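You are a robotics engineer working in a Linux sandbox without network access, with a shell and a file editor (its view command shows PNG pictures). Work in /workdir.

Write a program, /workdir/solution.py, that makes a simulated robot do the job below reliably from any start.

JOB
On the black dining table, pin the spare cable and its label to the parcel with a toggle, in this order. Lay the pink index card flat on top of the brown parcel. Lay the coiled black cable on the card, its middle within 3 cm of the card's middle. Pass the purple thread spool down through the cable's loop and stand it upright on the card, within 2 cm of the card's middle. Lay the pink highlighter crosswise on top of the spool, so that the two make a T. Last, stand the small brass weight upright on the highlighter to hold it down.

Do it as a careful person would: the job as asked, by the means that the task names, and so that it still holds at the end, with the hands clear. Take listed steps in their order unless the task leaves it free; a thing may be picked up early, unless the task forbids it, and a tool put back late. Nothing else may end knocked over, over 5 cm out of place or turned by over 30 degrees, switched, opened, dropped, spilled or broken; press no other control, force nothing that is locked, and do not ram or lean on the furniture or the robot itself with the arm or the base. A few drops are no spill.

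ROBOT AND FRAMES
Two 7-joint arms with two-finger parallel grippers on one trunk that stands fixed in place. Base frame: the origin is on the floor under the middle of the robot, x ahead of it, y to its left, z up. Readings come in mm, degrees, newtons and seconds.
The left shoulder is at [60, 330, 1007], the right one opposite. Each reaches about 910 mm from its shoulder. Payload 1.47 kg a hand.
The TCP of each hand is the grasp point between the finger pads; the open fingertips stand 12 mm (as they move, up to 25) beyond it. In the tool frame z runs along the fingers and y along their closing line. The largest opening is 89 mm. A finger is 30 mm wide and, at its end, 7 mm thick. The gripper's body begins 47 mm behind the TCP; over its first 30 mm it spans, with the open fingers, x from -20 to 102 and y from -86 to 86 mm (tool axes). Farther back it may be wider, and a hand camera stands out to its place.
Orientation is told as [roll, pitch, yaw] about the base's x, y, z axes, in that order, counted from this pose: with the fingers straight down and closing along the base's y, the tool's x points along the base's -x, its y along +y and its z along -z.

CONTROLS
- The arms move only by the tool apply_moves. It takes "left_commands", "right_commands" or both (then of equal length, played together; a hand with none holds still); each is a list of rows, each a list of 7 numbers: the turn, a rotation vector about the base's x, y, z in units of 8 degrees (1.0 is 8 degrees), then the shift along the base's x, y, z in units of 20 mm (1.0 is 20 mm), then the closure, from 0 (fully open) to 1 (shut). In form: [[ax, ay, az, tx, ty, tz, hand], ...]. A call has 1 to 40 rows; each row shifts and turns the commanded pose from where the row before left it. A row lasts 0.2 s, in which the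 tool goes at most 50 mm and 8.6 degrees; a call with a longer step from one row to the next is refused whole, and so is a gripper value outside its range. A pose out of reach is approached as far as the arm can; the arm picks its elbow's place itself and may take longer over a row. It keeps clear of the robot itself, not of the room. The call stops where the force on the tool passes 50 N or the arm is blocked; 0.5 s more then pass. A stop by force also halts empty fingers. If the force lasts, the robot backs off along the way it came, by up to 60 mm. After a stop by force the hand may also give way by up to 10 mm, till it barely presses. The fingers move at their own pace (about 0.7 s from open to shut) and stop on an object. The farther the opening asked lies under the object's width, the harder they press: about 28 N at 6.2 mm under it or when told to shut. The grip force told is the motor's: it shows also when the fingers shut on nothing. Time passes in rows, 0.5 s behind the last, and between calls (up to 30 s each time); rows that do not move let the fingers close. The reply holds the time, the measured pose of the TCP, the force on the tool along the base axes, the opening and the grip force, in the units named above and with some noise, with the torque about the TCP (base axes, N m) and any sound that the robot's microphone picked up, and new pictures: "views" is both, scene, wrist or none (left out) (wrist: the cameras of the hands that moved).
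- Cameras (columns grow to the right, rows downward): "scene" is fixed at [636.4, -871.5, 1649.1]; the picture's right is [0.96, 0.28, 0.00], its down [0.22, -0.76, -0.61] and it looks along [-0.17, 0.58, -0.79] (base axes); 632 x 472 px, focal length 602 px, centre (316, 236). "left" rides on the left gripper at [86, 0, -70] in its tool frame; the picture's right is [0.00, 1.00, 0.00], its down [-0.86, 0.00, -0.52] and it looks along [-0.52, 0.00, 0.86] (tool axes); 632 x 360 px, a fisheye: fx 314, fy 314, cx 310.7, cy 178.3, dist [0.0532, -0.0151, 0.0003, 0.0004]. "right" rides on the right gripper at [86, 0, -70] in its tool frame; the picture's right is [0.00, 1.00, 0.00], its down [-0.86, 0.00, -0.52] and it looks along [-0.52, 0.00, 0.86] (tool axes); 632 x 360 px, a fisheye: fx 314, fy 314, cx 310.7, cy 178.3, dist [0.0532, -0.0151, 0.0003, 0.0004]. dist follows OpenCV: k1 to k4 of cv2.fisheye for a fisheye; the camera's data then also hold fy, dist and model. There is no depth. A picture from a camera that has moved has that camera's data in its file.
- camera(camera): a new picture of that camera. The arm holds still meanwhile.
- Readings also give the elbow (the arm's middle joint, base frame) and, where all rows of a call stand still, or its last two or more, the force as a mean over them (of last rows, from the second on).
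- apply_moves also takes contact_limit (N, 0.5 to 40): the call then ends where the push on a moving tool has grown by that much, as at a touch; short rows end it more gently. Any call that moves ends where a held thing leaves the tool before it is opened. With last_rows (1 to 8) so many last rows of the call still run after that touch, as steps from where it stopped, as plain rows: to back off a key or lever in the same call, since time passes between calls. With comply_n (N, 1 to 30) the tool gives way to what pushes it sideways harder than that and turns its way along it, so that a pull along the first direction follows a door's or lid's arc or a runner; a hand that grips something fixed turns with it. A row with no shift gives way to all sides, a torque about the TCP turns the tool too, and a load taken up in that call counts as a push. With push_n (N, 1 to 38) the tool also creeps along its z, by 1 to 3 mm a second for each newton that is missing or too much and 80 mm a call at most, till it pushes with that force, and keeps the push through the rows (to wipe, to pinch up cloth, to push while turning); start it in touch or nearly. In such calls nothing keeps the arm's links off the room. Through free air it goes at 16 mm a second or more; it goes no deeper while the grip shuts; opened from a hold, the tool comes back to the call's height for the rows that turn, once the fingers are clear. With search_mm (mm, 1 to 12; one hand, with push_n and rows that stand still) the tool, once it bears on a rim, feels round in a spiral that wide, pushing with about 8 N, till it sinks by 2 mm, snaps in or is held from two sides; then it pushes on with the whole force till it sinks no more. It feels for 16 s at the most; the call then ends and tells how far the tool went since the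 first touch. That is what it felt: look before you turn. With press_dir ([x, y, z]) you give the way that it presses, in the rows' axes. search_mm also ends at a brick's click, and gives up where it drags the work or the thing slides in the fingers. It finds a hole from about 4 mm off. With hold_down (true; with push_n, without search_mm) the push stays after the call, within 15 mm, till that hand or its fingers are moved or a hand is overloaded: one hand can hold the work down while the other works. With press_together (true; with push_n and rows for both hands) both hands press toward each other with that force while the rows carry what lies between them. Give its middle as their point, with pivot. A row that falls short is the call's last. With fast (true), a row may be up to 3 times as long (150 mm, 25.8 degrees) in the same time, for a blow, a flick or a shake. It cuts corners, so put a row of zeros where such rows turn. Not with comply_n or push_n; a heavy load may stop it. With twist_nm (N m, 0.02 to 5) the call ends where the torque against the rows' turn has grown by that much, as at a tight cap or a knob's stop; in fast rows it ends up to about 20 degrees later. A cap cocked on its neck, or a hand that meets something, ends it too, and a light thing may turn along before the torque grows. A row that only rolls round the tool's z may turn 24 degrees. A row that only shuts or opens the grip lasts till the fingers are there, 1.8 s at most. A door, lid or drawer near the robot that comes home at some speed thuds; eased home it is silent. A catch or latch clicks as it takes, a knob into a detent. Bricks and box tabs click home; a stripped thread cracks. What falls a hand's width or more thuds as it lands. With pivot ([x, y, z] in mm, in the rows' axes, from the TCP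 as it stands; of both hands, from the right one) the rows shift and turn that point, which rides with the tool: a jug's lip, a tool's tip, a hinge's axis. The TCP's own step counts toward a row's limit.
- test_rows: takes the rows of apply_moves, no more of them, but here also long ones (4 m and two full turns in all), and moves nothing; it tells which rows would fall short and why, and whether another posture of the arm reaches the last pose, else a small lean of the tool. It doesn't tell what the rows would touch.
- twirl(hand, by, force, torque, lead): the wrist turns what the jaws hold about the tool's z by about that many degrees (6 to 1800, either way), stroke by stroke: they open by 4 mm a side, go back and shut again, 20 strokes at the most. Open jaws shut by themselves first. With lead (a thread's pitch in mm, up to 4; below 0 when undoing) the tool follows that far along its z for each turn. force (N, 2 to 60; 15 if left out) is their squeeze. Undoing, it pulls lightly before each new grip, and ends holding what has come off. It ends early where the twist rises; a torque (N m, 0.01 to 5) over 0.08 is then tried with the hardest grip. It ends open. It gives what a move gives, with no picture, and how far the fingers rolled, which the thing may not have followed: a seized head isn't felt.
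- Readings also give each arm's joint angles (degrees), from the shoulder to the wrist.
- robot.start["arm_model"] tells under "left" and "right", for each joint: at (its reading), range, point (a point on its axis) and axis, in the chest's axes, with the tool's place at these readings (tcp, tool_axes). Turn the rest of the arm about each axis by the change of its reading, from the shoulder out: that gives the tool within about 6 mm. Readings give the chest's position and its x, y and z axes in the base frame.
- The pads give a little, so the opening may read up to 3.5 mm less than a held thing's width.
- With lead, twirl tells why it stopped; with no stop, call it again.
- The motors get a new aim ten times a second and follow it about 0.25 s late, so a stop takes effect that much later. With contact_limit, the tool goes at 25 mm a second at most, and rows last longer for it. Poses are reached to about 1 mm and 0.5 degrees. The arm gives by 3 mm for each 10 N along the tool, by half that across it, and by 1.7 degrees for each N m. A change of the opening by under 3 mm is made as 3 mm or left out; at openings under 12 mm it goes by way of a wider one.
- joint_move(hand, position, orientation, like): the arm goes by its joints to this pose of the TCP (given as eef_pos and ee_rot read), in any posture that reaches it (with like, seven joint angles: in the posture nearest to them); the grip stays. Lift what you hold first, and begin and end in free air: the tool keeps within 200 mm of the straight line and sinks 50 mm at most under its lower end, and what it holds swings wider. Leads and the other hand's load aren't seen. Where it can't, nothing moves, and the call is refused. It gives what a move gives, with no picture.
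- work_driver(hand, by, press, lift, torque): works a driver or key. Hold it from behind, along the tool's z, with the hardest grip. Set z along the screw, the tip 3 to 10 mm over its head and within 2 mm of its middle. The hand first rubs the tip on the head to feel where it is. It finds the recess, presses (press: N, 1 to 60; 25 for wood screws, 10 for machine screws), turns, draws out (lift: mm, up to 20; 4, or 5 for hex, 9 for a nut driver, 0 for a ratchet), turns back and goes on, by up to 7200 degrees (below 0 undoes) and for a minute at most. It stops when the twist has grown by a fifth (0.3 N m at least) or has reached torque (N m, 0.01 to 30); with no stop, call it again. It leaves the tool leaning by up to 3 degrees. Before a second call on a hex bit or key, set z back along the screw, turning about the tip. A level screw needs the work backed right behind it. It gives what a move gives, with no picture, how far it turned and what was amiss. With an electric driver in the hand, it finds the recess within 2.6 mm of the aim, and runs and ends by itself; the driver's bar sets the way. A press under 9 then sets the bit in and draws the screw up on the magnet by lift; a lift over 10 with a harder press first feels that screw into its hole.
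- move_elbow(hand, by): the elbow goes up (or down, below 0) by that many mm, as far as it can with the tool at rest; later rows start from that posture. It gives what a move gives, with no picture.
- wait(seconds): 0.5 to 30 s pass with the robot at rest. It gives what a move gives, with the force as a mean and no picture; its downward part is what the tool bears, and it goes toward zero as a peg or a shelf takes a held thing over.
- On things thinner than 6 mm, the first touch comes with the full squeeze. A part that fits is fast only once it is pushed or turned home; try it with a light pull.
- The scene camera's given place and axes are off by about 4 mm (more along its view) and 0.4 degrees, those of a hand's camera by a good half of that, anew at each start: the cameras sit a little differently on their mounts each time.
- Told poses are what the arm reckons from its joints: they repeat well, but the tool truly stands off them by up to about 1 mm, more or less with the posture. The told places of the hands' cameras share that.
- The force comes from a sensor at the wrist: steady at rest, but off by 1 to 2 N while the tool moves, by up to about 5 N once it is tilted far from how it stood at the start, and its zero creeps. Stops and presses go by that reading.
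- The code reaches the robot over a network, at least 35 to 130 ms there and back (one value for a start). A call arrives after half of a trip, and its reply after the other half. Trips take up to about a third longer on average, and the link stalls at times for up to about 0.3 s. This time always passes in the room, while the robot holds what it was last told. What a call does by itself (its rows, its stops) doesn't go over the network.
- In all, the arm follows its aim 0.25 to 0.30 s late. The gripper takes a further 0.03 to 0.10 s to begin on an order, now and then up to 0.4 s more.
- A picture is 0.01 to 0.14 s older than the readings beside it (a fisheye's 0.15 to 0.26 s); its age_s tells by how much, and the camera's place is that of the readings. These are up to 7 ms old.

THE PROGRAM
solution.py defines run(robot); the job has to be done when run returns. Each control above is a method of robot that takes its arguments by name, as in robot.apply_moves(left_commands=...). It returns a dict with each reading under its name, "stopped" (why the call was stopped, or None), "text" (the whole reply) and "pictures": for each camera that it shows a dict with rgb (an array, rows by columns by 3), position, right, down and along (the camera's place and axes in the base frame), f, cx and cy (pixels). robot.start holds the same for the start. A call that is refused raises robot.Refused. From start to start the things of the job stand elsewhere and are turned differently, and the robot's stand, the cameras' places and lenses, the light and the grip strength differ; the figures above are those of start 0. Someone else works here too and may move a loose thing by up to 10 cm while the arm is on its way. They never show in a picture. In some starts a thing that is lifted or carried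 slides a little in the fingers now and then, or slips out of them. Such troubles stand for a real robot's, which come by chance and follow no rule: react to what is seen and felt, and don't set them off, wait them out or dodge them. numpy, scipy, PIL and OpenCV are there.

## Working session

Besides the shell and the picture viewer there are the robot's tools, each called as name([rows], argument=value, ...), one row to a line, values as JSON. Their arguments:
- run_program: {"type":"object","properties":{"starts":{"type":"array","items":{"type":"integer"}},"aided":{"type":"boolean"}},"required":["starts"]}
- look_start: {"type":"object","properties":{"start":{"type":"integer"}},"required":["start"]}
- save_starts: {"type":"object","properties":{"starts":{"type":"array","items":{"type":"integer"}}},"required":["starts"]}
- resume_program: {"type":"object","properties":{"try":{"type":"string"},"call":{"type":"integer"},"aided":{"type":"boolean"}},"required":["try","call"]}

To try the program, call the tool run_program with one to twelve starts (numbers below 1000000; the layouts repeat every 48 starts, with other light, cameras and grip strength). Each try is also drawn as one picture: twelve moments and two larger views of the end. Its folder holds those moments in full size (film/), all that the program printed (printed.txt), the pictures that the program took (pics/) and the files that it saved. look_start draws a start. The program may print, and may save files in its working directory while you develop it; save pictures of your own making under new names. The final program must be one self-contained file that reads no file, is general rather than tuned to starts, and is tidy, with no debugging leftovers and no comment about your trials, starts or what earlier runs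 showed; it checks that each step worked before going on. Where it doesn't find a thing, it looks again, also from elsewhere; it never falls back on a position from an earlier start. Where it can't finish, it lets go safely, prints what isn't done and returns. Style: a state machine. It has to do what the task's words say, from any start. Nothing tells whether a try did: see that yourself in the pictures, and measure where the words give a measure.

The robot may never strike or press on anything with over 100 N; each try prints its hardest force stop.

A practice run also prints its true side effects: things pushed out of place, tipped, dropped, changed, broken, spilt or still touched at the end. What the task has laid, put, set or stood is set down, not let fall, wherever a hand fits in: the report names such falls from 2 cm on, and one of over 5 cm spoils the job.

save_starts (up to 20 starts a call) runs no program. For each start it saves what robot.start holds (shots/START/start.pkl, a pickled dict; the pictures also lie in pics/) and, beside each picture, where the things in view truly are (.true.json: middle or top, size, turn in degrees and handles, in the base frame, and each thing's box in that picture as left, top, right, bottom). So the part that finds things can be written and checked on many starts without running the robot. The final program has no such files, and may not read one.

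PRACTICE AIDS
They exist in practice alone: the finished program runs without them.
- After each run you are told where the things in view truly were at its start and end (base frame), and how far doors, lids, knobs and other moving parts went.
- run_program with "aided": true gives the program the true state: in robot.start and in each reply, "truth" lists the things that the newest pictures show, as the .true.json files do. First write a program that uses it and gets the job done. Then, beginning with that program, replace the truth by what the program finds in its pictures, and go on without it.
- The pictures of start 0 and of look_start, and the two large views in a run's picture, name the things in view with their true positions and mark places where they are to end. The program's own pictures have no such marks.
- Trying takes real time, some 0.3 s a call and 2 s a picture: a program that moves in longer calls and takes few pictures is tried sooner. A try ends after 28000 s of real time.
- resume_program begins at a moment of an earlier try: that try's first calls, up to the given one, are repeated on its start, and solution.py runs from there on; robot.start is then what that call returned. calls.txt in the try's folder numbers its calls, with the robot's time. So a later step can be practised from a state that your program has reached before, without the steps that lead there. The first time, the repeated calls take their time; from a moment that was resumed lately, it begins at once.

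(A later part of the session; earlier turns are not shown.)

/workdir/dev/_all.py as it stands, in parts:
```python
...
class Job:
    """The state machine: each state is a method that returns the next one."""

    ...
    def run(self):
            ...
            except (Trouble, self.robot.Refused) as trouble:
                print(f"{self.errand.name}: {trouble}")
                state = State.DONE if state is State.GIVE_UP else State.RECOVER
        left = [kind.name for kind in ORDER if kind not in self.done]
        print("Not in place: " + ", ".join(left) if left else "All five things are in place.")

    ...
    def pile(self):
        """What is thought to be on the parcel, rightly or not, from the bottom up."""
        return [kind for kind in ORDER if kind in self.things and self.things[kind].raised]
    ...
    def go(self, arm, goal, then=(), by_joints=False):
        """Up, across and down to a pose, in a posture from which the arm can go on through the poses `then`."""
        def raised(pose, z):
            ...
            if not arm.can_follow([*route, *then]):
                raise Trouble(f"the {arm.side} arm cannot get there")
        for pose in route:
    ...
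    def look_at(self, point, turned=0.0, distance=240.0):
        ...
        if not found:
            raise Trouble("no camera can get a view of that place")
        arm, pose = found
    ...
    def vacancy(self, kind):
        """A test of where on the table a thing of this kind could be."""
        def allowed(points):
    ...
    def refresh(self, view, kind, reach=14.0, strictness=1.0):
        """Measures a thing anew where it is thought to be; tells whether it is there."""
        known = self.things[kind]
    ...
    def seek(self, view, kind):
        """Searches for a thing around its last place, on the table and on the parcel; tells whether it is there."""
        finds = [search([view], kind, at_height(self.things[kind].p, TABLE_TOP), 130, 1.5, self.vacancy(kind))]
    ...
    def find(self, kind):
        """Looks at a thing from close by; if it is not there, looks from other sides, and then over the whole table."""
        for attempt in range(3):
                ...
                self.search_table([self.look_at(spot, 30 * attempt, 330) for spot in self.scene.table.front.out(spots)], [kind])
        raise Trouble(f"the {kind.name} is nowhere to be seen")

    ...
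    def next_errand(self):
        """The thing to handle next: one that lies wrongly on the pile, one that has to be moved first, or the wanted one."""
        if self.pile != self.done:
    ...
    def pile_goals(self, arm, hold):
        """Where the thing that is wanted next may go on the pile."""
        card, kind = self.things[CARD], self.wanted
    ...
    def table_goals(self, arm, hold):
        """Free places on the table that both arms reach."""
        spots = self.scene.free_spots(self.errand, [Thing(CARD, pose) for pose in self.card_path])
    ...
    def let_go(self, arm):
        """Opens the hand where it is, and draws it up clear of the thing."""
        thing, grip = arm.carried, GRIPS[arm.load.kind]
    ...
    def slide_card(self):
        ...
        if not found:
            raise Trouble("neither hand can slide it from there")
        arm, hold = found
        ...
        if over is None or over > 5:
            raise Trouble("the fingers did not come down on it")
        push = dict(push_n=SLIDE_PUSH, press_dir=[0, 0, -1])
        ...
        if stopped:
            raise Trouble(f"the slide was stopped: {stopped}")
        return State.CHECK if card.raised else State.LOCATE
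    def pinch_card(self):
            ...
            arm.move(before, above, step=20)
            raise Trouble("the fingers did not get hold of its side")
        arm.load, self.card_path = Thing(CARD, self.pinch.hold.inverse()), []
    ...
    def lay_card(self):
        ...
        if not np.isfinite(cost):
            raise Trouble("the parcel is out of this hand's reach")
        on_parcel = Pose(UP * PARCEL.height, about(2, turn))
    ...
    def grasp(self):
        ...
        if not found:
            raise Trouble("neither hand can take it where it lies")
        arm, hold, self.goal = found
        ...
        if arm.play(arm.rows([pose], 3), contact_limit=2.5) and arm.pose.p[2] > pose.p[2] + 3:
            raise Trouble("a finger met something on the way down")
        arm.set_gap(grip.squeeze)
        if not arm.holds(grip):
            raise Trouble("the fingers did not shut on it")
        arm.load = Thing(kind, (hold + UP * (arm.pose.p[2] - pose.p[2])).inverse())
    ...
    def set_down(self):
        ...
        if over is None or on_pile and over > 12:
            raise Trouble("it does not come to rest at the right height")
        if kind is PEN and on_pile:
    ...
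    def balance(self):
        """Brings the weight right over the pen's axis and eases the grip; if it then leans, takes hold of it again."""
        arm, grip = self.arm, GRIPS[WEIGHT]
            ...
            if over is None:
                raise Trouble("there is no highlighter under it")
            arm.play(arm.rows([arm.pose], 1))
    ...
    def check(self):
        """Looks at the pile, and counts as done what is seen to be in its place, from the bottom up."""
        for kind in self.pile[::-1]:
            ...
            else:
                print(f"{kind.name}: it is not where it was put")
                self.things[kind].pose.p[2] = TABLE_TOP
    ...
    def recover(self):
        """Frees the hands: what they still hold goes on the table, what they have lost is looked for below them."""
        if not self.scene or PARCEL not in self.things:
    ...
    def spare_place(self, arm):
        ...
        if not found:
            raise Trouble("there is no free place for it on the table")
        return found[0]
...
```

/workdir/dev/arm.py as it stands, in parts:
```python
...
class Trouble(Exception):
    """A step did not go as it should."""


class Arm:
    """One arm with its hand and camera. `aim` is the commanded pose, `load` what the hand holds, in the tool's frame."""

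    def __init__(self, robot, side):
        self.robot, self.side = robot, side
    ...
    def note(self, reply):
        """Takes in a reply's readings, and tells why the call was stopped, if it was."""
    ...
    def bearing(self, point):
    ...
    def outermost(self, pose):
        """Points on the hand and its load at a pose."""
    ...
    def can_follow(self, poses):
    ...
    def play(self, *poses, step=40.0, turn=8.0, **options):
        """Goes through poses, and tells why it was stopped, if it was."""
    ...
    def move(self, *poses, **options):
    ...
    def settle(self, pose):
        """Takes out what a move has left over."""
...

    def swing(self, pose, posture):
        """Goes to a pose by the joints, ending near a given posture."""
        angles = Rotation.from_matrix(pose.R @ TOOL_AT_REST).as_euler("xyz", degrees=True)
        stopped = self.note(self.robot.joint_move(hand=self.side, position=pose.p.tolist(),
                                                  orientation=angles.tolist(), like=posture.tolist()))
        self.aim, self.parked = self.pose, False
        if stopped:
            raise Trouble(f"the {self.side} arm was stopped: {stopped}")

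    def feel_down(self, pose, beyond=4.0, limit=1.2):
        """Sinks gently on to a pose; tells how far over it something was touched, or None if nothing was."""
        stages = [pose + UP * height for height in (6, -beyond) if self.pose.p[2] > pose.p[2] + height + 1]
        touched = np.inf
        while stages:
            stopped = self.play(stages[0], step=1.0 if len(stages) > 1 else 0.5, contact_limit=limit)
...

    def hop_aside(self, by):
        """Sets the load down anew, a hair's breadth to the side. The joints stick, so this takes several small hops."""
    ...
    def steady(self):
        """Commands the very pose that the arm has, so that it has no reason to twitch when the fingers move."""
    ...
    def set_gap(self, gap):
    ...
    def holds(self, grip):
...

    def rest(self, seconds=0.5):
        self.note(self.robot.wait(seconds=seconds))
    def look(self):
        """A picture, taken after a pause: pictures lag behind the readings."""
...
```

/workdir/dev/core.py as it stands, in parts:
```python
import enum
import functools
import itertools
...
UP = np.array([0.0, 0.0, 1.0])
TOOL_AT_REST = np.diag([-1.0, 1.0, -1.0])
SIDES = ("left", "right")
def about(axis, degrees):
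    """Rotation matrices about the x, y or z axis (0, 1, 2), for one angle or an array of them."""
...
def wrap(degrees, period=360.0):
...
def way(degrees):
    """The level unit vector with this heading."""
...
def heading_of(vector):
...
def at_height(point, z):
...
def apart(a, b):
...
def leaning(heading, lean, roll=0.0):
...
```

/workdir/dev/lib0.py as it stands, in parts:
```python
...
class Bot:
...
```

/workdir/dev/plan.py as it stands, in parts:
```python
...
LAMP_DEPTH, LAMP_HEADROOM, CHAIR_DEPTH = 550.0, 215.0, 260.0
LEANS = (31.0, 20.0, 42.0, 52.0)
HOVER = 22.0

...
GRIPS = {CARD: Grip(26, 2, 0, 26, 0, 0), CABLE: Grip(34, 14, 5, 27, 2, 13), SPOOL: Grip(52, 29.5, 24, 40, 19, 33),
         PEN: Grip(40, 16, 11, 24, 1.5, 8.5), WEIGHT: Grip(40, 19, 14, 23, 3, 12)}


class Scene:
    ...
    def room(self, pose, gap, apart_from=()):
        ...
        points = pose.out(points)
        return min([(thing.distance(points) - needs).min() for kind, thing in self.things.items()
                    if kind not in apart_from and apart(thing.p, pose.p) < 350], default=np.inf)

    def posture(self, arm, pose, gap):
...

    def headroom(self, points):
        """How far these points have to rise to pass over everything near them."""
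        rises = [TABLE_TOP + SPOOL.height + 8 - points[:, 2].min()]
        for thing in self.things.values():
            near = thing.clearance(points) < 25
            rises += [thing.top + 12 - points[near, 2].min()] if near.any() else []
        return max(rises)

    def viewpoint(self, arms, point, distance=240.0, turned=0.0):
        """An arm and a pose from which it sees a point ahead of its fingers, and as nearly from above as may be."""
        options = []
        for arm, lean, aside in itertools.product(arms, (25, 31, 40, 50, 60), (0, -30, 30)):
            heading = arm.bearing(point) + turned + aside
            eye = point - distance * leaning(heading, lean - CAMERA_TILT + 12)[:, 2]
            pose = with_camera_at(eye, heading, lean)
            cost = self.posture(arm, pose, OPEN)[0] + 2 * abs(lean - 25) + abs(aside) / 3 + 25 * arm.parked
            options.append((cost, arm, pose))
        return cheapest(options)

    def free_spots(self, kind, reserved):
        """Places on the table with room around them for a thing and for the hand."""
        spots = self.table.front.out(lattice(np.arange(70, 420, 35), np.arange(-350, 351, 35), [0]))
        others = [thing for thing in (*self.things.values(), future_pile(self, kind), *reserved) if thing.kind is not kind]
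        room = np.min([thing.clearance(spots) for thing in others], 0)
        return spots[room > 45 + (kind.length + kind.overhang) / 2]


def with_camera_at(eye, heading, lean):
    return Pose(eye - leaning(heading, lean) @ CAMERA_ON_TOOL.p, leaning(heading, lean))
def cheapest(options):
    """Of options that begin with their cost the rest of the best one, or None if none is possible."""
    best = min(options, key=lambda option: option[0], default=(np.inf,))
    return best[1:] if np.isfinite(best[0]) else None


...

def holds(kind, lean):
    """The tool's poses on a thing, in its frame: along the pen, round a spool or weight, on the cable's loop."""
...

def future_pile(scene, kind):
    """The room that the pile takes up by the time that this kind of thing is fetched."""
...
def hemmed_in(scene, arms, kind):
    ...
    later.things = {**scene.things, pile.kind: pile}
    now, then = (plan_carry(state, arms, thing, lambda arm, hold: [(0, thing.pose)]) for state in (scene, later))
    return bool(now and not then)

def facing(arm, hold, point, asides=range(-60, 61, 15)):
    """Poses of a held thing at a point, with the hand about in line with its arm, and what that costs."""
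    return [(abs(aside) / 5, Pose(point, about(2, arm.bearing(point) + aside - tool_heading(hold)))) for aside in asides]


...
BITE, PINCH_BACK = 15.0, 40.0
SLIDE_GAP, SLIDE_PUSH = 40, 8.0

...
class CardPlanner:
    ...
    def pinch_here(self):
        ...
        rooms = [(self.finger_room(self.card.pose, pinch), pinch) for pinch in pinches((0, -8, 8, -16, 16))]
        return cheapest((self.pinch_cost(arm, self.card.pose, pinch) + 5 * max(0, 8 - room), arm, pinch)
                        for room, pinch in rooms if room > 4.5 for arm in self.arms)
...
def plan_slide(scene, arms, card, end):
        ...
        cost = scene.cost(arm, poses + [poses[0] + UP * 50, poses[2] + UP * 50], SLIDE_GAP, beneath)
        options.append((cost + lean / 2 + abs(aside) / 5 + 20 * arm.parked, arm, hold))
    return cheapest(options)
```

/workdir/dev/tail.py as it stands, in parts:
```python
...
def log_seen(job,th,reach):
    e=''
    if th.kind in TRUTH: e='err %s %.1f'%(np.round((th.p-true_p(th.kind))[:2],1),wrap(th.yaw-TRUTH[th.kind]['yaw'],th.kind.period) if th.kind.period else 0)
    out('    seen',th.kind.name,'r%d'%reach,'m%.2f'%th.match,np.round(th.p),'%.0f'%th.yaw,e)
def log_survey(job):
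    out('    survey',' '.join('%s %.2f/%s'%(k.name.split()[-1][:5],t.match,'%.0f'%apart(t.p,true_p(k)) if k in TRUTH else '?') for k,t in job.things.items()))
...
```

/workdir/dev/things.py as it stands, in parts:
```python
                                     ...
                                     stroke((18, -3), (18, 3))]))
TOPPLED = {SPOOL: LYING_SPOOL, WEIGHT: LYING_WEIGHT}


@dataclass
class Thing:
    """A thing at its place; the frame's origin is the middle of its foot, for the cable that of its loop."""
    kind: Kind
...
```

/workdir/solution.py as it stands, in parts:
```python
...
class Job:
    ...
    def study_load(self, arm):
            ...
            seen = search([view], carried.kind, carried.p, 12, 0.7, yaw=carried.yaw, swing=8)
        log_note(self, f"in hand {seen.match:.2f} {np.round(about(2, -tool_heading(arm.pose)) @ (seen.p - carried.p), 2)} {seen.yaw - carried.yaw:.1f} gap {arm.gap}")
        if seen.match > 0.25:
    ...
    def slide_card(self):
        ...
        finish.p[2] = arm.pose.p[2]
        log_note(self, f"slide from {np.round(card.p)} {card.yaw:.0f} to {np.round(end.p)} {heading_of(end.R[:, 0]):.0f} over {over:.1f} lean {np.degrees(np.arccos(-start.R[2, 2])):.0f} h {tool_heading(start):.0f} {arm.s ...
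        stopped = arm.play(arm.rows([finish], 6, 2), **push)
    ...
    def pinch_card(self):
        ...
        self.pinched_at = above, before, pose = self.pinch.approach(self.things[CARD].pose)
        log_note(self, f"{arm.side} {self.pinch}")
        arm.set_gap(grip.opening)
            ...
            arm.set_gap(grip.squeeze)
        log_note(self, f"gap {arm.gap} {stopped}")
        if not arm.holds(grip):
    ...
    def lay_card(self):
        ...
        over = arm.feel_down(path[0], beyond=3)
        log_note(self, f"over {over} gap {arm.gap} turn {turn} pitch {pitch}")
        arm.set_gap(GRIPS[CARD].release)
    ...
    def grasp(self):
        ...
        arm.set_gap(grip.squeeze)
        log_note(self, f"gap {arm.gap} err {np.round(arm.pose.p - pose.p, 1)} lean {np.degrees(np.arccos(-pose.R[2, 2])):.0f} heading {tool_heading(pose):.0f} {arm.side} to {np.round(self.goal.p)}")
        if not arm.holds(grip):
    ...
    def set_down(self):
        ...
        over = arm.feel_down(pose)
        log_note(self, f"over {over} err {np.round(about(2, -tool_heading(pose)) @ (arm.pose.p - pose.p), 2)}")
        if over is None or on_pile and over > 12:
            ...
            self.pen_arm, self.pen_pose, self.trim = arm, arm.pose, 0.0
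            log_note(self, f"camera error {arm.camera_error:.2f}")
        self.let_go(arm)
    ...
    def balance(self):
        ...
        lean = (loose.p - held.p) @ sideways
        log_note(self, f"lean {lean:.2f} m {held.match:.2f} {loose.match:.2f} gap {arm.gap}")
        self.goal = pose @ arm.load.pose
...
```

```bash
cd /workdir/dev; cp job.py job_old.py; cp plan.py plan_old.py
python3 - <<'E'
import re
p=open('plan.py').read()
p=p.replace('''         PEN: Grip(40, 16, 11, 24, 1.5, 8.5), WEIGHT: Grip(40, 19, 14, 23, 3, 12)}
''','''         PEN: Grip(40, 16, 11, 24, 1.5, 8.5), WEIGHT: Grip(40, 19, 14, 23, 3, 12),
         LYING_SPOOL: Grip(52, 29, 22, 40, 2, 15), LYING_WEIGHT: Grip(40, 19, 14, 28, 1.5, 9.5)}
''')
p=p.replace('''LEANS = (31.0, 20.0, 42.0, 52.0)
''','''LEANS, RIGHTING_LEANS = (31.0, 20.0, 42.0, 52.0), (-20.0, 70.0, -28.0, 62.0)
''')
p=p.replace('''        return min([(thing.distance(points) - needs).min() for kind, thing in self.things.items()
                    if kind not in apart_from and apart(thing.p, pose.p) < 350], default=np.inf)
''','''        return min([(thing.distance(points) - needs).min() for thing in self.things.values()
                    if thing.kind not in apart_from and apart(thing.p, pose.p) < 350], default=np.inf)
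''')
a=p.index('    def headroom(self, points):'); b=p.index('    def viewpoint(')
p=p[:a]+'''    def headroom(self, points):
        """How far these points have to rise to pass over what is near them, and over any small thing that is moved there."""
        loose = [thing.top for thing in self.things.values() if not thing.raised and thing.kind is not PARCEL]
        rises = [max([TABLE_TOP + MARKER.height, *loose]) + 8 - points[:, 2].min()]
        for thing in self.things.values():
            near = thing.clearance(points) < 25
            rises += [thing.top + 12 - points[near, 2].min()] if near.any() else []
        return max(rises)

    def overpass(self, arm, goal):
        """Poses from above an arm's hand to above a goal. A load goes no higher than it has to."""
        count = 2 + int(max(apart(arm.pose.p, goal.p) / 30, np.linalg.norm(arm.pose.turn_to(goal)) / 7.5))
        poses = [arm.pose.toward(goal, share) for share in np.linspace(0, 1, count)]
        heights = np.array([pose.p[2] + self.headroom(arm.outermost(pose)) for pose in poses])
        exact = [0, -1] if arm.load else range(count)
        heights[exact] = np.maximum(heights[exact], [poses[i].p[2] for i in exact])
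        heights = (heights - 25 * np.abs(np.arange(count) - np.arange(count)[:, None])).max(1)
        return [Pose(at_height(pose.p, z), pose.R) for pose, z in zip(poses, heights)]

'''+p[b:]
a=p.index('    def free_spots('); b=p.index('def with_camera_at')
p=p[:a]+'''    def free_spots(self, kind, reserved):
        """Places on the table with room around them for a thing and for the hand."""
        spots = self.table.front.out(lattice(np.arange(70, 420, 35), np.arange(-350, 351, 35), [0]))
        others = [thing for other, thing in self.things.items() if other is not kind]
        room = np.min([thing.clearance(spots) for thing in (*others, future_pile(self, kind), *reserved)], 0)
        return spots[room > 45 + (kind.length + kind.overhang) / 2]


'''+p[b:]
a=p.index('def holds(kind, lean):'); b=p.index('def future_pile')
p=p[:a]+'''def plain_holds(kind):
    """The tool's poses in a thing's frame: along what is long, round what stands, on the cable's loop."""
    for lean in LEANS:
        if kind is CABLE:
            poses = [pad_pose(angle + side, lean, GRIPS[kind]) + way(angle) * 27
                     for angle in range(60, 226, 15) for side in (-90, 90)]
        else:
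            poses = [pad_pose(heading, lean, GRIPS[kind]) for heading in range(0, 360, 180 if kind.period else 15)]
        yield abs(lean - CAMERA_TILT) / 2, [(pose, Thing(kind, pose.inverse())) for pose in poses]


def righting_holds(lying):
    """Holds on a toppled thing that leave the fingers clear of the table both as it lies and as it stands."""
    kind = next(upright for upright in TOPPLED if TOPPLED[upright] is lying)
    for lean in RIGHTING_LEANS:
        axes, down = leaning(0, lean), np.sign(lean)
        tips = lattice([-FINGER_HALF_WIDTH, FINGER_HALF_WIDTH], [0], [tip_reach(kind.width)]) @ axes.T
        pose = Pose([down * (kind.width / 2 - 1.5 - (down * tips[:, 0]).max()), 0,
                     max(1, kind.height - 33) - tips[:, 2].min()], axes)
        foot = Pose([(lying.overhang - lying.length) / 2, 0, lying.level], about(1, 90) @ about(2, 90 - 90 * down))
        ends = [Pose(np.zeros(3), about(2, turn)) for turn in np.arange(0, 360, lying.period)]
        yield 0, [(end @ foot @ pose, Thing(kind, pose.inverse())) for end in ends]


def tool_heading(pose):
    return heading_of(pose.R[:, 1]) + 90


@dataclass
class Carry:
    """An arm, its hold in a thing's frame, the thing in the tool's frame, and where it is to go."""
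    arm: Arm
    hold: Pose
    load: Thing
    goal: Pose


def plan_carry(scene, arms, thing, goals, holds=plain_holds):
    """The best way to take a thing to a goal; goals(arm, load) gives the load's possible poses, each after its cost."""
    grip, options = GRIPS[thing.kind], []
    for arm, (lean_cost, choices) in itertools.product(arms, holds(thing.kind)):
        picks = []
        for hold, load in choices:
            pose = thing.pose @ hold
            aside = abs(wrap(tool_heading(pose) - arm.bearing(pose.p)))
            if aside < 115 or thing.toppled:
                picks.append((scene.cost(arm, [pose, pose + UP * 50], grip.opening, [thing.kind]) + aside / 5, hold, load))
        for pick_cost, hold, load in sorted(picks, key=lambda pick: pick[0])[:6 if thing.kind.period else 1]:
            for goal_cost, goal in goals(arm, load) if np.isfinite(pick_cost) else []:
                pose = goal @ load.pose.inverse()
                cost = max(scene.posture(arm, at, grip.release)[0] for at in (pose, pose + UP * 40))
                options.append((lean_cost + pick_cost + goal_cost + cost, Carry(arm, hold, load, goal)))
    return cheapest(options)


'''+p[b:]
p=p.replace('''lambda arm, hold: [(0, thing.pose)]) for state''','''lambda arm, load: [(0, thing.pose)]) for state''')
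p=p.replace('''def facing(arm, hold, point, asides=range(-60, 61, 15)):
    """Poses of a held thing at a point, with the hand about in line with its arm, and what that costs."""
    return [(abs(aside) / 5, Pose(point, about(2, arm.bearing(point) + aside - tool_heading(hold)))) for aside in asides]
''','''def facing(arm, load, point, asides=range(-60, 61, 15)):
    """Poses of a load at a point, with the hand about in line with its arm, and what that costs."""
    yaw = arm.bearing(point) - tool_heading(load.pose.inverse())
    return [(abs(aside) / 5, Pose(point, about(2, yaw + aside))) for aside in asides]
''')
p=p.replace('''    """Of options that begin with their cost the rest of the best one, or None if none is possible."""
    best = min(options, key=lambda option: option[0], default=(np.inf,))
    return best[1:] if np.isfinite(best[0]) else None
''','''    """The best of options that come as (cost, option), or None if none is possible."""
    cost, best = min(options, key=lambda option: option[0], default=(np.inf, None))
    return best if np.isfinite(cost) else None
''')
p=p.replace("options.append((cost, arm, pose))","options.append((cost, (arm, pose)))")
p=p.replace("+ 5 * max(0, 8 - room), arm, pinch)","+ 5 * max(0, 8 - room), (arm, pinch))")
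p=p.replace("+ 20 * arm.parked, arm, hold))","+ 20 * arm.parked, (arm, hold)))")
p=p.replace("SLIDE_GAP, SLIDE_PUSH = 40, 8.0","SLIDE_GAP, SLIDE_PUSH = 56, 8.0")
open('plan.py','w').write(p)

a=open('arm.py').read()
a=a.replace('''    """A step did not go as it should."""

''','''    """A step did not go as it should."""


class Lost(Trouble):
    """A thing that the job needs cannot be found."""

''')
i=a.index('    def swing('); j=a.index('    def feel_down')
a=a[:i]+'''    def swing(self, pose, posture):
        """Goes by the joints to a pose, or somewhat over it, ending near a given posture."""
        angles = Rotation.from_matrix(pose.R @ TOOL_AT_REST).as_euler("xyz", degrees=True)
        stopped = "it finds no way"
        for rise in (0, 30, 80):
            with contextlib.suppress(self.robot.Refused):
                stopped = self.note(self.robot.joint_move(hand=self.side, position=(pose.p + UP * rise).tolist(),
                                                          orientation=angles.tolist(), like=posture.tolist()))
                self.aim, self.parked = self.pose, False
                break
        if stopped:
            raise Trouble(f"the {self.side} arm was stopped: {stopped}")

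'''+a[j:]
open('arm.py','w').write(a)
c=open('core.py').read()
c=c.replace("import enum\n","import contextlib\nimport enum\n")
open('core.py','w').write(c)
E
cat > job.py <<'E'
# ---------------------------------------------------------------- the job

ORDER = (CARD, CABLE, SPOOL, PEN, WEIGHT)
SURVEY_ORDER = (PARCEL, CARD, MARKER, PEN, CABLE, SPOOL, WEIGHT)
ELBOW_UP = np.array([0.0, 0, 0, 90, 0, 60, 0])
SWING_HEIGHT = TABLE_TOP + 210
CABLE_MIDDLE = (19.5, -2.5, 0)


class State(enum.Enum):
    (SURVEY, LOCATE, SLIDE_CARD, PINCH_CARD, LAY_CARD, GRASP, SET_DOWN, BALANCE, CHECK, RECOVER, GIVE_UP, RETREAT,
     DONE) = range(13)


def sure_match(kind):
    return {CABLE: 0.35, LYING_SPOOL: 0.4, LYING_WEIGHT: 0.4}.get(kind, 0.55)


class Job:
    """The state machine: each state is a method that returns the next one."""

    def __init__(self, robot):
        self.robot, self.arms, self.scene = robot, [Arm(robot, side) for side in SIDES], None
        self.done = []              # the things that have been seen to be in their places, in order
        self.errand = CARD          # the thing that is being handled
        self.blocker = None         # a thing that has to make way for the card
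        self.card_path = []         # where the card is going to be slid
        self.arm, self.goal = None, None
        self.pinch, self.pinched_at = None, None
        self.pen_arm, self.pen_hold, self.trim = None, None, 0.0
        self.visits = Counter()

    def run(self):
        state = State.SURVEY
        while state is not State.DONE:
            self.visits[state, len(self.done)] += 1
            if self.visits[state, len(self.done)] > (8 if state in (State.RECOVER, State.BALANCE) else 24):
                state = State.GIVE_UP
            try:
                log(self, state)
                state = getattr(self, state.name.lower())()
            except (Trouble, self.robot.Refused) as trouble:
                print(f"{self.errand.name}: {trouble}")
                way_out = State.GIVE_UP if isinstance(trouble, Lost) else State.RECOVER
                state = {State.GIVE_UP: State.RETREAT, State.RETREAT: State.DONE}.get(state, way_out)
        left = [kind.name for kind in ORDER if kind not in self.done]
        print("Not in place: " + ", ".join(left) if left else "All five things are in place.")

    @property
    def things(self):
        return self.scene.things

    @property
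    def wanted(self):
        return ORDER[len(self.done)]

    @property
    def pile(self):
        """What is thought to be on the parcel, rightly or not, from the bottom up."""
        return [kind for kind in ORDER if kind in self.things and self.things[kind].raised]

    # Getting about

    def park(self, arm):
        if not arm.parked:
            self.go(arm, Pose([330, 1.35 * arm.chain.shoulder[1], 1060], leaning(0, CAMERA_TILT)))
            arm.parked = True

    def travel(self, arm, goal, then=(), by_joints=False):
        for other in self.arms:
            if other is not arm:
                self.park(other)
        self.go(arm, goal, then, by_joints)

    def go(self, arm, goal, then=(), by_joints=False):
        """Up, across and down to a pose, in a posture from which the arm can go on through the poses `then`."""
        route = self.scene.overpass(arm, goal)
        if by_joints or not arm.can_follow([*route[::3], goal, *then]):
            posture = self.scene.posture(arm, [goal, *then][-1], round(float(arm.gap)))[1]
            height = max(SWING_HEIGHT, arm.pose.p[2], *(pose.p[2] + 70 for pose in route))
            ends = [Pose(at_height(pose.p, height), pose.R)
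                    + way(arm.bearing(pose.p)) * min(0, 690 - apart(pose.p, arm.chain.shoulder)) for pose in (arm.pose, goal)]
            arm.move(route[0], ends[0], step=30)
            arm.swing(ends[1], ELBOW_UP if posture is None else posture)
            route = route[-1:]
            if not arm.can_follow([*route, goal, *then]):
                raise Trouble(f"the {arm.side} arm cannot get there")
        for leg in (route[:1], route[1:], [goal]):
            if leg and (np.linalg.norm(leg[-1].p - arm.pose.p) > 2 or np.linalg.norm(arm.pose.turn_to(leg[-1])) > 1):
                arm.move(*leg)

    # Looking

    def look_at(self, point, turned=0.0, distance=240.0):
        found = self.scene.viewpoint([arm for arm in self.arms if not arm.load], point, distance, turned)
        if not found:
            raise Trouble("no camera can get a view of that place")
        arm, pose = found
        self.travel(arm, pose)
        return arm.look()

    def vacancy(self, kind):
        """A test of where on the table a thing of this kind could be."""
        def allowed(points):
            free = (self.scene.table.clearance(points) < -3) & (self.scene.table.depth(points) < LAMP_DEPTH + 90)
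            for other, thing in self.things.items():
                if other is not kind and not thing.raised:
                    free &= thing.clearance(points) > min(kind.width / 2, 20) - 6
            return free
        return allowed

    def search_table(self, views, kinds):
        for kind in kinds:
            self.things.pop(kind, None)
        for kind in kinds:
            finds = [search(views, guise, self.scene.table.front.out([260, 0, 0]), 560, 2.5, self.vacancy(kind))
                     for guise in guises(kind)]
            thing = max(finds, key=lambda find: find.match)
            if thing.match > 0.6 * sure_match(thing.kind):
                self.things[kind] = thing

    def refresh(self, view, kind, reach=14.0, strictness=1.0):
        """Measures a thing anew where it is thought to be; tells whether it is there."""
        known = self.things[kind]
        if known.kind is WEIGHT and known.raised:
            thing = yellow_disc(view, known)
        else:
            thing = search([view], known.kind, known.p, reach, 1.0, yaw=known.yaw, swing=10)
        log_seen(self, thing, reach)
        if thing.match > strictness * sure_match(known.kind):
            self.things[kind] = thing
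        return self.things[kind] is thing

    def seek(self, view, kind):
        """Searches for a thing around its last place, on the table and on the parcel; tells whether it is there."""
        places = [(at_height(self.things[kind].p, TABLE_TOP), 130, self.vacancy(kind))]
        if kind in ORDER and PARCEL in self.things:
            base = self.things[CARD if CARD in self.done else PARCEL]
            places.append((at_height(base.p, base.top), 70, lambda spots: base.clearance(spots) < 0))
        finds = [search([view], guise, foot, reach, 1.5, allowed) for foot, reach, allowed in places for guise in guises(kind)]
        thing = max(finds, key=lambda find: find.match - sure_match(find.kind))
        log_seen(self, thing, 130)
        if thing.match > sure_match(thing.kind):
            self.things[kind] = thing
        return self.things[kind] is thing

    def tell_stance(self, kind):
        """Tells by views from two sides whether a thing stands or lies."""
        foot = self.things[kind].p
        views = [self.look_at(foot + UP * kind.level, turned, 200) for turned in (-35, 35)]
        upright, lying = (search(views, guise, foot, 20, 1.0) for guise in guises(kind))
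        log_note(self, f"stance {upright.match:.2f} {lying.match:.2f}")
        self.things[kind] = lying if lying.match + 0.15 > upright.match else upright

    def find(self, kind):
        """Looks at a thing from close by; if it is not there, looks from other sides, and then over the whole table."""
        for attempt in range(3):
            for turned in (0, 45) if kind in self.things else ():
                view = self.look_at(self.things[kind].p + UP * kind.level, turned)
                if self.refresh(view, kind) or self.seek(view, kind):
                    for other, thing in list(self.things.items()):
                        if other is not kind and not thing.raised and apart(thing.p, self.things[kind].p) < 150:
                            self.refresh(view, other)
                    if kind in TOPPLED and (self.things[kind].toppled or self.things[kind].match < 0.68):
                        self.tell_stance(kind)
                    return view
            if attempt < 2:
                spots = lattice([90, 260, 430], [-290, -100, 100, 290], [0]) + [40 * attempt, 30 * attempt, 0]
                self.search_table([self.look_at(spot, 30 * attempt, 330) for spot in self.scene.table.front.out(spots)], [kind])
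        raise Lost(f"the {kind.name} is nowhere to be seen")

    def follow_pile(self, view):
        """Moves the whole pile to where this view shows its card; returns that motion."""
        card = self.things[CARD]
        seen = search([view], CARD, card.p, 10, 1.0, yaw=card.yaw, swing=3)
        log_note(self, f"follow {seen.match:.2f} {np.round(seen.p - card.p, 1)} {seen.yaw - card.yaw:.1f}")
        if seen.match < 0.18:
            seen = search([view], CARD, card.p, 110, 1.5, yaw=card.yaw, swing=45)
            log_note(self, f"follow wide {seen.match:.2f} {np.round(seen.p - card.p, 1)}")
            seen = seen if seen.match > 0.3 else card
        motion = seen.pose @ card.pose.inverse()
        for kind in (PARCEL, *self.pile):
            self.things[kind].pose = motion @ self.things[kind].pose
        return motion

    def study_load(self, arm, view):
        """Measures how the hand holds the cable or the spool, which have to be set down in a narrow place."""
        carried = arm.carried
        if carried.kind is CABLE:
            seen = search([view], CABLE, carried.p, 12, 0.7, yaw=carried.yaw, swing=8)
        else:
            seen = yellow_disc(view, carried)
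        log_note(self, f"in hand {seen.match:.2f} {np.round(about(2, -tool_heading(arm.pose)) @ (seen.p - carried.p), 2)} {seen.yaw - carried.yaw:.1f} gap {arm.gap}")
        if seen.match > 0.8 * sure_match(carried.kind):
            arm.load.pose = arm.pose.inverse() @ seen.pose

    def miss(self, view, pen):
        """How far the pen's axis lies to the side of the hand's load."""
        sideways = self.arm.sideways
        centred = pen.pose + sideways * ((self.arm.carried.p - pen.p) @ sideways)
        return pen_offset(view, centred) * np.sign(centred.R[:, 1] @ sideways)

    # Where things belong

    def in_place(self, kind):
        thing, card = self.things[kind], self.things[CARD]
        if kind is CARD:
            return apart(thing.p, self.things[PARCEL].p) < 20
        if kind is CABLE:
            return apart(thing.pose.out(CABLE_MIDDLE), card.p) < 26 and apart(thing.p, card.p) < 16
        if kind is SPOOL:
            return not thing.toppled and apart(thing.p, card.p) < 17 and apart(thing.p, self.things[CABLE].p) < 14
        support = self.things[SPOOL if kind is PEN else PEN]
        return apart(thing.p, support.p) < (10 if kind is PEN else 20) and abs(thing.p[2] - support.top) < 8

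    def next_errand(self):
        """The thing to handle next: one that lies wrongly on the pile, one that has to be moved first, or the wanted one."""
        if self.pile != self.done:
            return self.pile[-1]
        early = (kind for kind in ORDER[1:]
                 if not self.done and kind in self.things and hemmed_in(self.scene, self.arms, kind))
        return self.blocker or next(early, self.wanted)

    def pile_goals(self, arm, load):
        """Where the thing that is wanted next may go on the pile."""
        card = self.things[CARD]
        if load.kind is CABLE:
            return [(cost + 15 * abs(goal.R[:, 0] @ card.pose.R[:, 1]), goal + goal.R[:, 0] * -6)
                    for cost, goal in facing(arm, load, at_height(card.p, card.top))]
        if load.kind is SPOOL:
            loop = self.things[CABLE].p
            middle = card.p + (loop - card.p) * min(1, 12 / (apart(card.p, loop) + 1e-6))
            return facing(arm, load, at_height(middle, card.top))
        spool = self.things[SPOOL]
        if load.kind is PEN:
            weight = self.things.get(WEIGHT)
            relay = 60 * bool(weight and apart(weight.p, arm.chain.shoulder) > 800)
            return [(2 * cost + relay, goal) for cost, goal in facing(arm, load, at_height(spool.p, spool.top))]
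        pen, hold = self.things[PEN], load.pose.inverse()
        tool = min((pen.pose @ Pose(np.zeros(3), about(2, turn)) @ self.pen_hold for turn in (0, 180)),
                   key=lambda pose: abs(wrap(tool_heading(pose) - arm.bearing(pen.p))))
        goal = Pose(pen.pose.out([pen.pose.into(spool.p)[0] / 2, 0, PEN.height]),
                    about(2, tool_heading(tool) - tool_heading(hold)))
        return [(np.linalg.norm((goal @ hold).turn_to(tool)), goal)] if arm is self.pen_arm else []

    def table_goals(self, arm, load):
        """Free places on the table that both arms reach."""
        spots = self.scene.free_spots(self.errand, [Thing(CARD, pose) for pose in self.card_path])
        costs = np.max([np.linalg.norm(spots - other.chain.shoulder, axis=1) for other in self.arms], 0) / 2
        return [(costs[i] + cost, goal) for i in np.argsort(costs)[:4]
                for cost, goal in facing(arm, load, spots[i], range(-60, 61, 30))
                if self.scene.room(goal @ load.pose.inverse(), GRIPS[load.kind].opening, guises(self.errand)) > 8]

    def let_go(self, arm):
        """Opens the hand where it is, and draws it up clear of the thing."""
        thing, grip = arm.carried, GRIPS[arm.load.kind]
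        self.things[self.errand] = standing(thing.kind, at_height(thing.p, self.goal.p[2]), thing.yaw)
        arm.load = None
        arm.set_gap(grip.release)
        if self.errand in (PEN, WEIGHT):
            arm.set_gap(grip.opening)
        arm.move(arm.aim + UP * (thing.kind.height + 10), step=8)

    def put_down(self, arm):
        """Sets the hand's load on a free place of the table."""
        hold = arm.load.pose.inverse()
        self.goal = cheapest((cost + self.scene.posture(arm, goal @ hold, GRIPS[self.errand].opening)[0], goal)
                             for cost, goal in self.table_goals(arm, arm.load))
        if not self.goal:
            raise Trouble("there is no free place for it on the table")
        return self.set_down()

    # The states

    def survey(self):
        views = []
        for arm in self.arms if self.visits[State.SURVEY, 0] % 2 else self.arms[::-1]:
            arm.set_gap(OPEN)
            arm.swing(with_camera_at(np.array([400, arm.chain.shoulder[1], 1200]), 0, 22), ELBOW_UP)
            views.append(arm.look())
        self.scene = Scene(Table(views))
        for arm in self.arms:
            side = np.sign(arm.chain.shoulder[1])
            for eye, lean in (([150, 250 * side, 400], 31), ([350, 190 * side, 320], 40)):
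                arm.move(with_camera_at(self.scene.table.front.out(eye), 0, lean))
                views.append(arm.look())
            self.park(arm)
        self.scene.table = Table(views)
        self.search_table(views, SURVEY_ORDER)
        log_survey(self)
        self.find(PARCEL)
        return State.LOCATE

    def locate(self):
        self.errand, self.blocker = self.next_errand(), None
        view = self.find(self.errand)
        if self.errand is not CARD:
            return State.GRASP
        if self.things[CARD].raised:
            return State.SLIDE_CARD
        self.scene.table.refine(view, self.things[CARD].p)
        found = CardPlanner(self.scene, self.arms).pinch_here()
        if not found:
            return State.SLIDE_CARD
        self.arm, self.pinch = found
        return State.PINCH_CARD

    def slide_card(self):
        card = self.things[CARD]
        if card.raised:
            end = Pose(at_height(self.things[PARCEL].p, card.p[2]), card.pose.R)
        else:
            end, blockers, self.card_path = CardPlanner(self.scene, self.arms).slide()
            if blockers:
                self.blocker = blockers[0]
                return State.LOCATE
        found = plan_slide(self.scene, self.arms, card, end)
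        if not found:
            raise Trouble("neither hand can slide it from there")
        arm, hold = found
        start, shift, turn = card.pose @ hold, end.p - card.p, card.pose.turn_to(end)[2]
        # The card lags a little behind the fingers.
        finish = Pose(end.p + shift * min(0.15, 6 / (np.linalg.norm(shift) + 1e-6)),
                      about(2, np.clip(turn / 4, -6, 6)) @ end.R) @ hold
        arm.set_gap(SLIDE_GAP)
        self.travel(arm, start + UP * 30, [start, finish])
        arm.move(start + UP * 7, step=8)
        if not self.refresh(arm.look(), CARD, 10, strictness=0.4):
            return State.LOCATE
        over = arm.feel_down(start, limit=2)
        if over is None or over > 5:
            raise Trouble("the fingers did not come down on it")
        log_note(self, f"slide from {np.round(card.p)} {card.yaw:.0f} to {np.round(end.p)} {heading_of(end.R[:, 0]):.0f} over {over:.1f} lean {np.degrees(np.arccos(-start.R[2, 2])):.0f} h {tool_heading(start):.0f} {arm.side}")
        stopped = arm.drag(finish, SLIDE_PUSH)
        arm.move(arm.aim + UP * 40, step=10)
        self.things[CARD] = Thing(CARD, end)
        if stopped:
            raise Trouble(f"the slide was stopped: {stopped}")
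        return State.CHECK if card.raised else State.LOCATE

    def pinch_card(self):
        arm, grip = self.arm, GRIPS[CARD]
        self.pinched_at = above, before, pose = self.pinch.approach(self.things[CARD].pose)
        log_note(self, f"{arm.side} {self.pinch}")
        arm.set_gap(grip.opening)
        self.travel(arm, above, [before, pose], by_joints=True)
        if not self.refresh(arm.look(), CARD, 10, strictness=0.5):
            return State.LOCATE
        arm.move(before, step=20)
        arm.settle(before)
        stopped = arm.play(pose, step=4, contact_limit=3)
        if not stopped:
            arm.set_gap(grip.squeeze)
        log_note(self, f"gap {arm.gap} {stopped}")
        if not arm.holds(grip):
            arm.set_gap(grip.opening)
            arm.move(before, above, step=20)
            raise Trouble("the fingers did not get hold of its side")
        arm.load, self.card_path = Thing(CARD, self.pinch.hold.inverse()), []
        del self.things[CARD]
        arm.move(arm.aim + UP * 30, step=8)
        return State.LAY_CARD

    def lay_card(self):
        arm, parcel = self.arm, self.things[PARCEL]
        cost, turn, pitch = plan_laying(self.scene, arm, self.pinch)
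        if not np.isfinite(cost):
            raise Trouble("the parcel is out of this hand's reach")
        on_parcel = Pose(UP * PARCEL.height, about(2, turn))
        path = self.pinch.laying(parcel.pose @ on_parcel, parcel, pitch)
        self.travel(arm, path[0] + UP * HOVER, path)
        view = arm.look()
        arm.check_hold()
        if not self.refresh(view, PARCEL, 12, strictness=0.6):
            if not self.seek(view, PARCEL):
                self.find(PARCEL)
            return State.LAY_CARD
        parcel = self.things[PARCEL]
        path = self.pinch.laying(parcel.pose @ on_parcel, parcel, pitch)
        arm.settle(path[0] + UP * HOVER)
        over = arm.feel_down(path[0], beyond=3)
        log_note(self, f"over {over} gap {arm.gap} turn {turn} pitch {pitch}")
        arm.load, self.things[CARD] = None, Thing(CARD, parcel.pose @ on_parcel)
        arm.set_gap(GRIPS[CARD].release)
        arm.move(*path[1:], step=5)
        arm.move(path[-1] + UP * 40, step=15)
        return State.CHECK

    def grasp(self):
        kind, thing = self.errand, self.things[self.errand]
        carry = None
        if thing.toppled:
            carry = plan_carry(self.scene, self.arms, thing, self.table_goals, righting_holds)
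        elif kind is self.wanted:
            carry = plan_carry(self.scene, self.arms, thing, self.pile_goals)
        carry = carry or plan_carry(self.scene, self.arms, thing, self.table_goals)
        if not carry:
            raise Trouble("neither hand can take it where it lies")
        arm, grip, above = carry.arm, GRIPS[thing.kind], UP * (thing.kind.height + 11)
        self.arm, self.goal, pose = arm, carry.goal, thing.pose @ carry.hold
        arm.set_gap(grip.opening)
        self.travel(arm, pose + above, [pose])
        if not thing.toppled:
            if not self.refresh(arm.look(), kind, 10, strictness=0.6):
                return State.LOCATE
            pose = Pose(self.things[kind].p, self.things[kind].pose.R if kind.period else thing.pose.R) @ carry.hold
        arm.settle(pose + above)
        if arm.play(pose, step=3, contact_limit=2.5) and arm.pose.p[2] > pose.p[2] + 3:
            raise Trouble("a finger met something on the way down")
        arm.set_gap(grip.squeeze)
        log_note(self, f"gap {arm.gap} err {np.round(arm.pose.p - pose.p, 1)} lean {np.degrees(np.arccos(-pose.R[2, 2])):.0f} heading {tool_heading(pose):.0f} {arm.side} to {np.round(self.goal.p)}")
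        if not arm.holds(grip):
            raise Trouble("the fingers did not shut on it")
        arm.load = Thing(carry.load.kind, carry.load.pose + (pose.p[2] - arm.pose.p[2]) * arm.pose.R[2])
        del self.things[kind]
        arm.move(arm.aim + UP * 20, step=8)
        return State.SET_DOWN

    def set_down(self):
        arm, kind = self.arm, self.errand
        on_pile = Thing(kind, self.goal).raised
        pose = self.goal @ arm.load.pose.inverse()
        self.travel(arm, pose + UP * HOVER, [pose])
        log_held(self, arm)
        if on_pile:
            view = arm.look()
            arm.check_hold()
            aimed_at, self.goal = self.goal.p, self.follow_pile(view) @ self.goal
            if apart(aimed_at, self.goal.p) > 12:
                return State.SET_DOWN
            if kind in (CABLE, SPOOL):
                self.study_load(arm, view)
            pose = self.goal @ arm.load.pose.inverse()
        arm.settle(pose + UP * HOVER)
        over = arm.feel_down(pose)
        log_note(self, f"over {over} err {np.round(about(2, -tool_heading(pose)) @ (arm.pose.p - pose.p), 2)}")
        arm.check_hold()
        if on_pile and (over is None or over > 11):
            raise Trouble("it does not come to rest at the right height")
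        arm.steady()
        if on_pile and kind is WEIGHT:
            return State.BALANCE
        if on_pile and kind is PEN:
            # The pads centre the pen, so what it seems to be off is the camera's error.
            arm.camera_error += self.miss(arm.look(), arm.carried)
            self.pen_arm, self.pen_hold, self.trim = arm, arm.load.pose.inverse(), 0.0
            log_note(self, f"camera error {arm.camera_error:.2f}")
        self.let_go(arm)
        return State.CHECK

    def balance(self):
        """Brings the weight right over the pen's axis and eases the grip; if it then leans, takes hold of it again."""
        arm, grip, view = self.arm, GRIPS[WEIGHT], self.arm.look()
        for tolerance in np.linspace(0.25, 0.5, 6):
            miss = self.miss(view, self.things[PEN]) + self.trim
            log_note(self, f"miss {miss:.2f} true {true_miss(arm)}")
            if abs(miss) < tolerance:
                break
            arm.hop_aside(miss)
            arm.steady()
            view = arm.look()
        arm.set_gap(grip.release)
        arm.rest(1.5)
        after = arm.look()
        if stayed_put(view, after, arm.carried):
            self.let_go(arm)
            return State.CHECK
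        lean = (yellow_disc(after, arm.carried).p - yellow_disc(view, arm.carried).p) @ arm.sideways
        log_note(self, f"lean {lean:.2f}")
        self.trim -= 0.35 * np.sign(lean)
        arm.set_gap(grip.squeeze)
        arm.check_hold()
        arm.move(arm.aim + UP * 3)
        if arm.feel_down(arm.aim + UP * -3) is None:
            raise Trouble("there is no highlighter under it")
        arm.steady()
        return State.BALANCE

    def check(self):
        """Looks at the pile, and counts as done what is seen to be in its place, from the bottom up."""
        strays = [kind for kind, thing in self.things.items() if not thing.match]
        for kind in self.pile[::-1]:
            for turned in (0, 40):
                view = self.look_at(self.things[kind].p + UP * kind.level, turned, 210)
                if CARD in self.done:
                    self.follow_pile(view)
                if self.refresh(view, kind, 25, strictness=0.8):
                    break
            else:
                print(f"{kind.name}: it is not where it was put")
                self.things[kind].pose.p[2] = TABLE_TOP
                strays.append(kind)
                continue
            for lower in self.pile[:-1]:
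                self.refresh(view, lower, strictness=1.2 if lower is SPOOL else 0.6)
            break
        self.done = self.rightly_placed()
        for kind in strays:
            self.find(kind)
        self.done = self.rightly_placed()
        log_check(self)
        return State.LOCATE if len(self.done) < len(ORDER) else State.RETREAT

    def rightly_placed(self):
        pairs = itertools.takewhile(lambda pair: pair[0] is pair[1] and self.in_place(pair[0]), zip(ORDER, self.pile))
        return [kind for kind, _ in pairs]

    def recover(self):
        """Frees the hands: what they still hold goes on the table, what they have lost is looked for below them."""
        if not self.scene or PARCEL not in self.things:
            return State.SURVEY
        for arm in self.arms:
            arm.rest(1.0)
            if arm.load and not arm.holds(GRIPS[arm.load.kind]):
                lost, arm.load = arm.carried, None
                self.things[self.errand] = standing(self.errand, at_height(lost.p, TABLE_TOP), lost.yaw, match=0.0)
            if not arm.load and not arm.parked and arm.gap < GRIPS[self.errand].opening - 3:
                arm.set_gap(GRIPS[self.errand].opening)
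        if self.arm and self.arm.load:
            return State.LAY_CARD if self.errand is CARD else self.put_down(self.arm)
        return State.CHECK

    def give_up(self):
        """Puts back on the table what a hand still holds."""
        arm = self.arm
        if arm and arm.load and self.errand is CARD:
            above, before, pose = self.pinched_at
            self.travel(arm, pose + UP * 30, [pose, before, above])
            arm.move(pose, step=5)
            arm.load = None
            arm.set_gap(GRIPS[CARD].release)
            arm.move(before, above, step=10)
        elif arm and arm.load:
            self.put_down(arm)
        return State.RETREAT

    def retreat(self):
        """Draws the arms back; a hand that could not be freed lets go where it gets to bear on something."""
        for arm in self.arms if self.scene else ():
            if arm.load:
                arm.play(Pose(at_height(arm.pose.p, TABLE_TOP), arm.pose.R), step=4, contact_limit=2)
                arm.load = None
            if arm.gap < GRIPS[self.errand].opening - 3:
                arm.set_gap(GRIPS[self.errand].opening)
            self.park(arm)
        return State.DONE


def run(robot):
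    Job(robot).run()
E
python3 - <<'E'
a=open('/workdir/dev/arm.py').read()
a=a.replace('''    def hop_aside(self, by):''','''    def drag(self, pose, push):
        """Presses down and moves level to over a pose; tells why it was stopped, if it was."""
        options = dict(push_n=push, press_dir=[0, 0, -1])
        self.play(*[self.aim] * 5, **options)
        return self.play(Pose(at_height(pose.p, self.aim.p[2]), pose.R), step=6, turn=2, **options)

    def hop_aside(self, by):''')
a=a.replace('''    def rest(self, seconds=0.5):''','''    def check_hold(self):
        if not self.holds(GRIPS[self.load.kind]):
            raise Trouble("it has left the fingers")

    def rest(self, seconds=0.5):''')
open('/workdir/dev/arm.py','w').write(a)
t=open('/workdir/dev/things.py').read()
t=t.replace('''TOPPLED = {SPOOL: LYING_SPOOL, WEIGHT: LYING_WEIGHT}
''','''TOPPLED = {SPOOL: LYING_SPOOL, WEIGHT: LYING_WEIGHT}


def guises(kind):
    return (kind, TOPPLED[kind]) if kind in TOPPLED else (kind,)
''')
open('/workdir/dev/things.py','w').write(t)
t=open('/workdir/dev/tail.py').read()
t=t.replace('''def log_survey(job):''','''def true_miss(arm):
    if PEN not in TRUTH or WEIGHT not in TRUTH: return ''
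    return '%.1f'%(np.subtract(TRUTH[PEN]['centre'],TRUTH[WEIGHT]['centre'])@arm.sideways)
def log_held(job,arm):
    k=job.errand
    if k in TRUTH and arm.load.kind is k:
        o=arm.robot.camera(camera=arm.side); t=TRUTH[k]; c=arm.carried
        out('    held off',np.round(about(2,-tool_heading(arm.pose))@(at_height(true_p(k),t['foot_top_z'][0])-c.p),1),'tilt',t['tilt'])
def log_survey(job):''')
t=t.replace("if th.kind in TRUTH: e=","if th.kind in TRUTH and th.match>0.2: e=")
open('/workdir/dev/tail.py','w').write(t)
E
cat t_plan3.py
```

```text
# offline: whole sequence of plans on every layout
from t_plan2 import *
def sim(s):
    sc,arms=scene_for(s); job=Job(FakeRobot(s)); job.scene=sc; arms=job.arms; txt=''
    def carry(kind,direct=True):
        nonlocal txt
        job.errand=kind
        for i in range(2):
            f=plan_carry(sc,arms,sc.things[kind],job.pile_goals) if direct else None
            ok=bool(f); f=f or plan_carry(sc,arms,sc.things[kind],job.table_goals)
            if not f: txt+=' %s:NONE'%kind.name[:5]; return False
            arm,hold,goal=f[:3]; pick=sc.things[kind].pose@hold
            txt+=' %s:%s%.0f%s/%.0f'%(kind.name[:3],arm.side[0],np.degrees(np.arccos(-pick.R[2,2])),'' if ok else 'RELAY',sc.room(pick,GRIPS[kind].opening,[kind]))
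            sc.things[kind]=Thing(kind,goal)
            if kind is PEN: job.pen_arm,job.pen_pose=arm,goal@hold
            if ok or not direct: return True
        txt+=' STUCK'; return False
    for i in range(12):
        e=job.next_errand()
        if e is not CARD:
            txt+=' EARLY'
            if not carry(e,False): return txt
            continue
        cp=CardPlanner(sc,arms); ok=cp.pinch_here()
        if ok: break
        try: end,bl,job.card_path=cp.slide()
        except Trouble as e: return txt+' '+str(e)
        if bl:
            txt+=' BLOCK'
            if not carry(bl[0],False): return txt
            continue
        sl=plan_slide(sc,arms,sc.things[CARD],end)
        txt+=' >%.0f/%.0f%s'%(apart(end.p,sc.things[CARD].p),wrap(heading_of(end.R[:,0])-sc.things[CARD].yaw),sl[0].side[0] if sl else 'NONE')
        sc.things[CARD]=Thing(CARD,end)
    if not ok: return txt+' NO PINCH'
    arm,p=ok; lay=plan_laying(sc,arm,p); txt+=' |%s s%d t%d p%d|'%(arm.side[0],p.side,*lay[1:]); job.card_path=[]
    sc.things[CARD]=Thing(CARD,sc.things[PARCEL].pose@Pose(UP*35,about(2,lay[1]))); job.done=[CARD]
    for k in ORDER[1:]:
        if not carry(k): break
        job.done.append(k)
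    return txt
if __name__=='__main__':
    for s in [int(a) for a in sys.argv[1:]] or range(48):
        t0=time.time(); t=sim(s); print(s,'%.0fs'%(time.time()-t0),t,flush=True)
```

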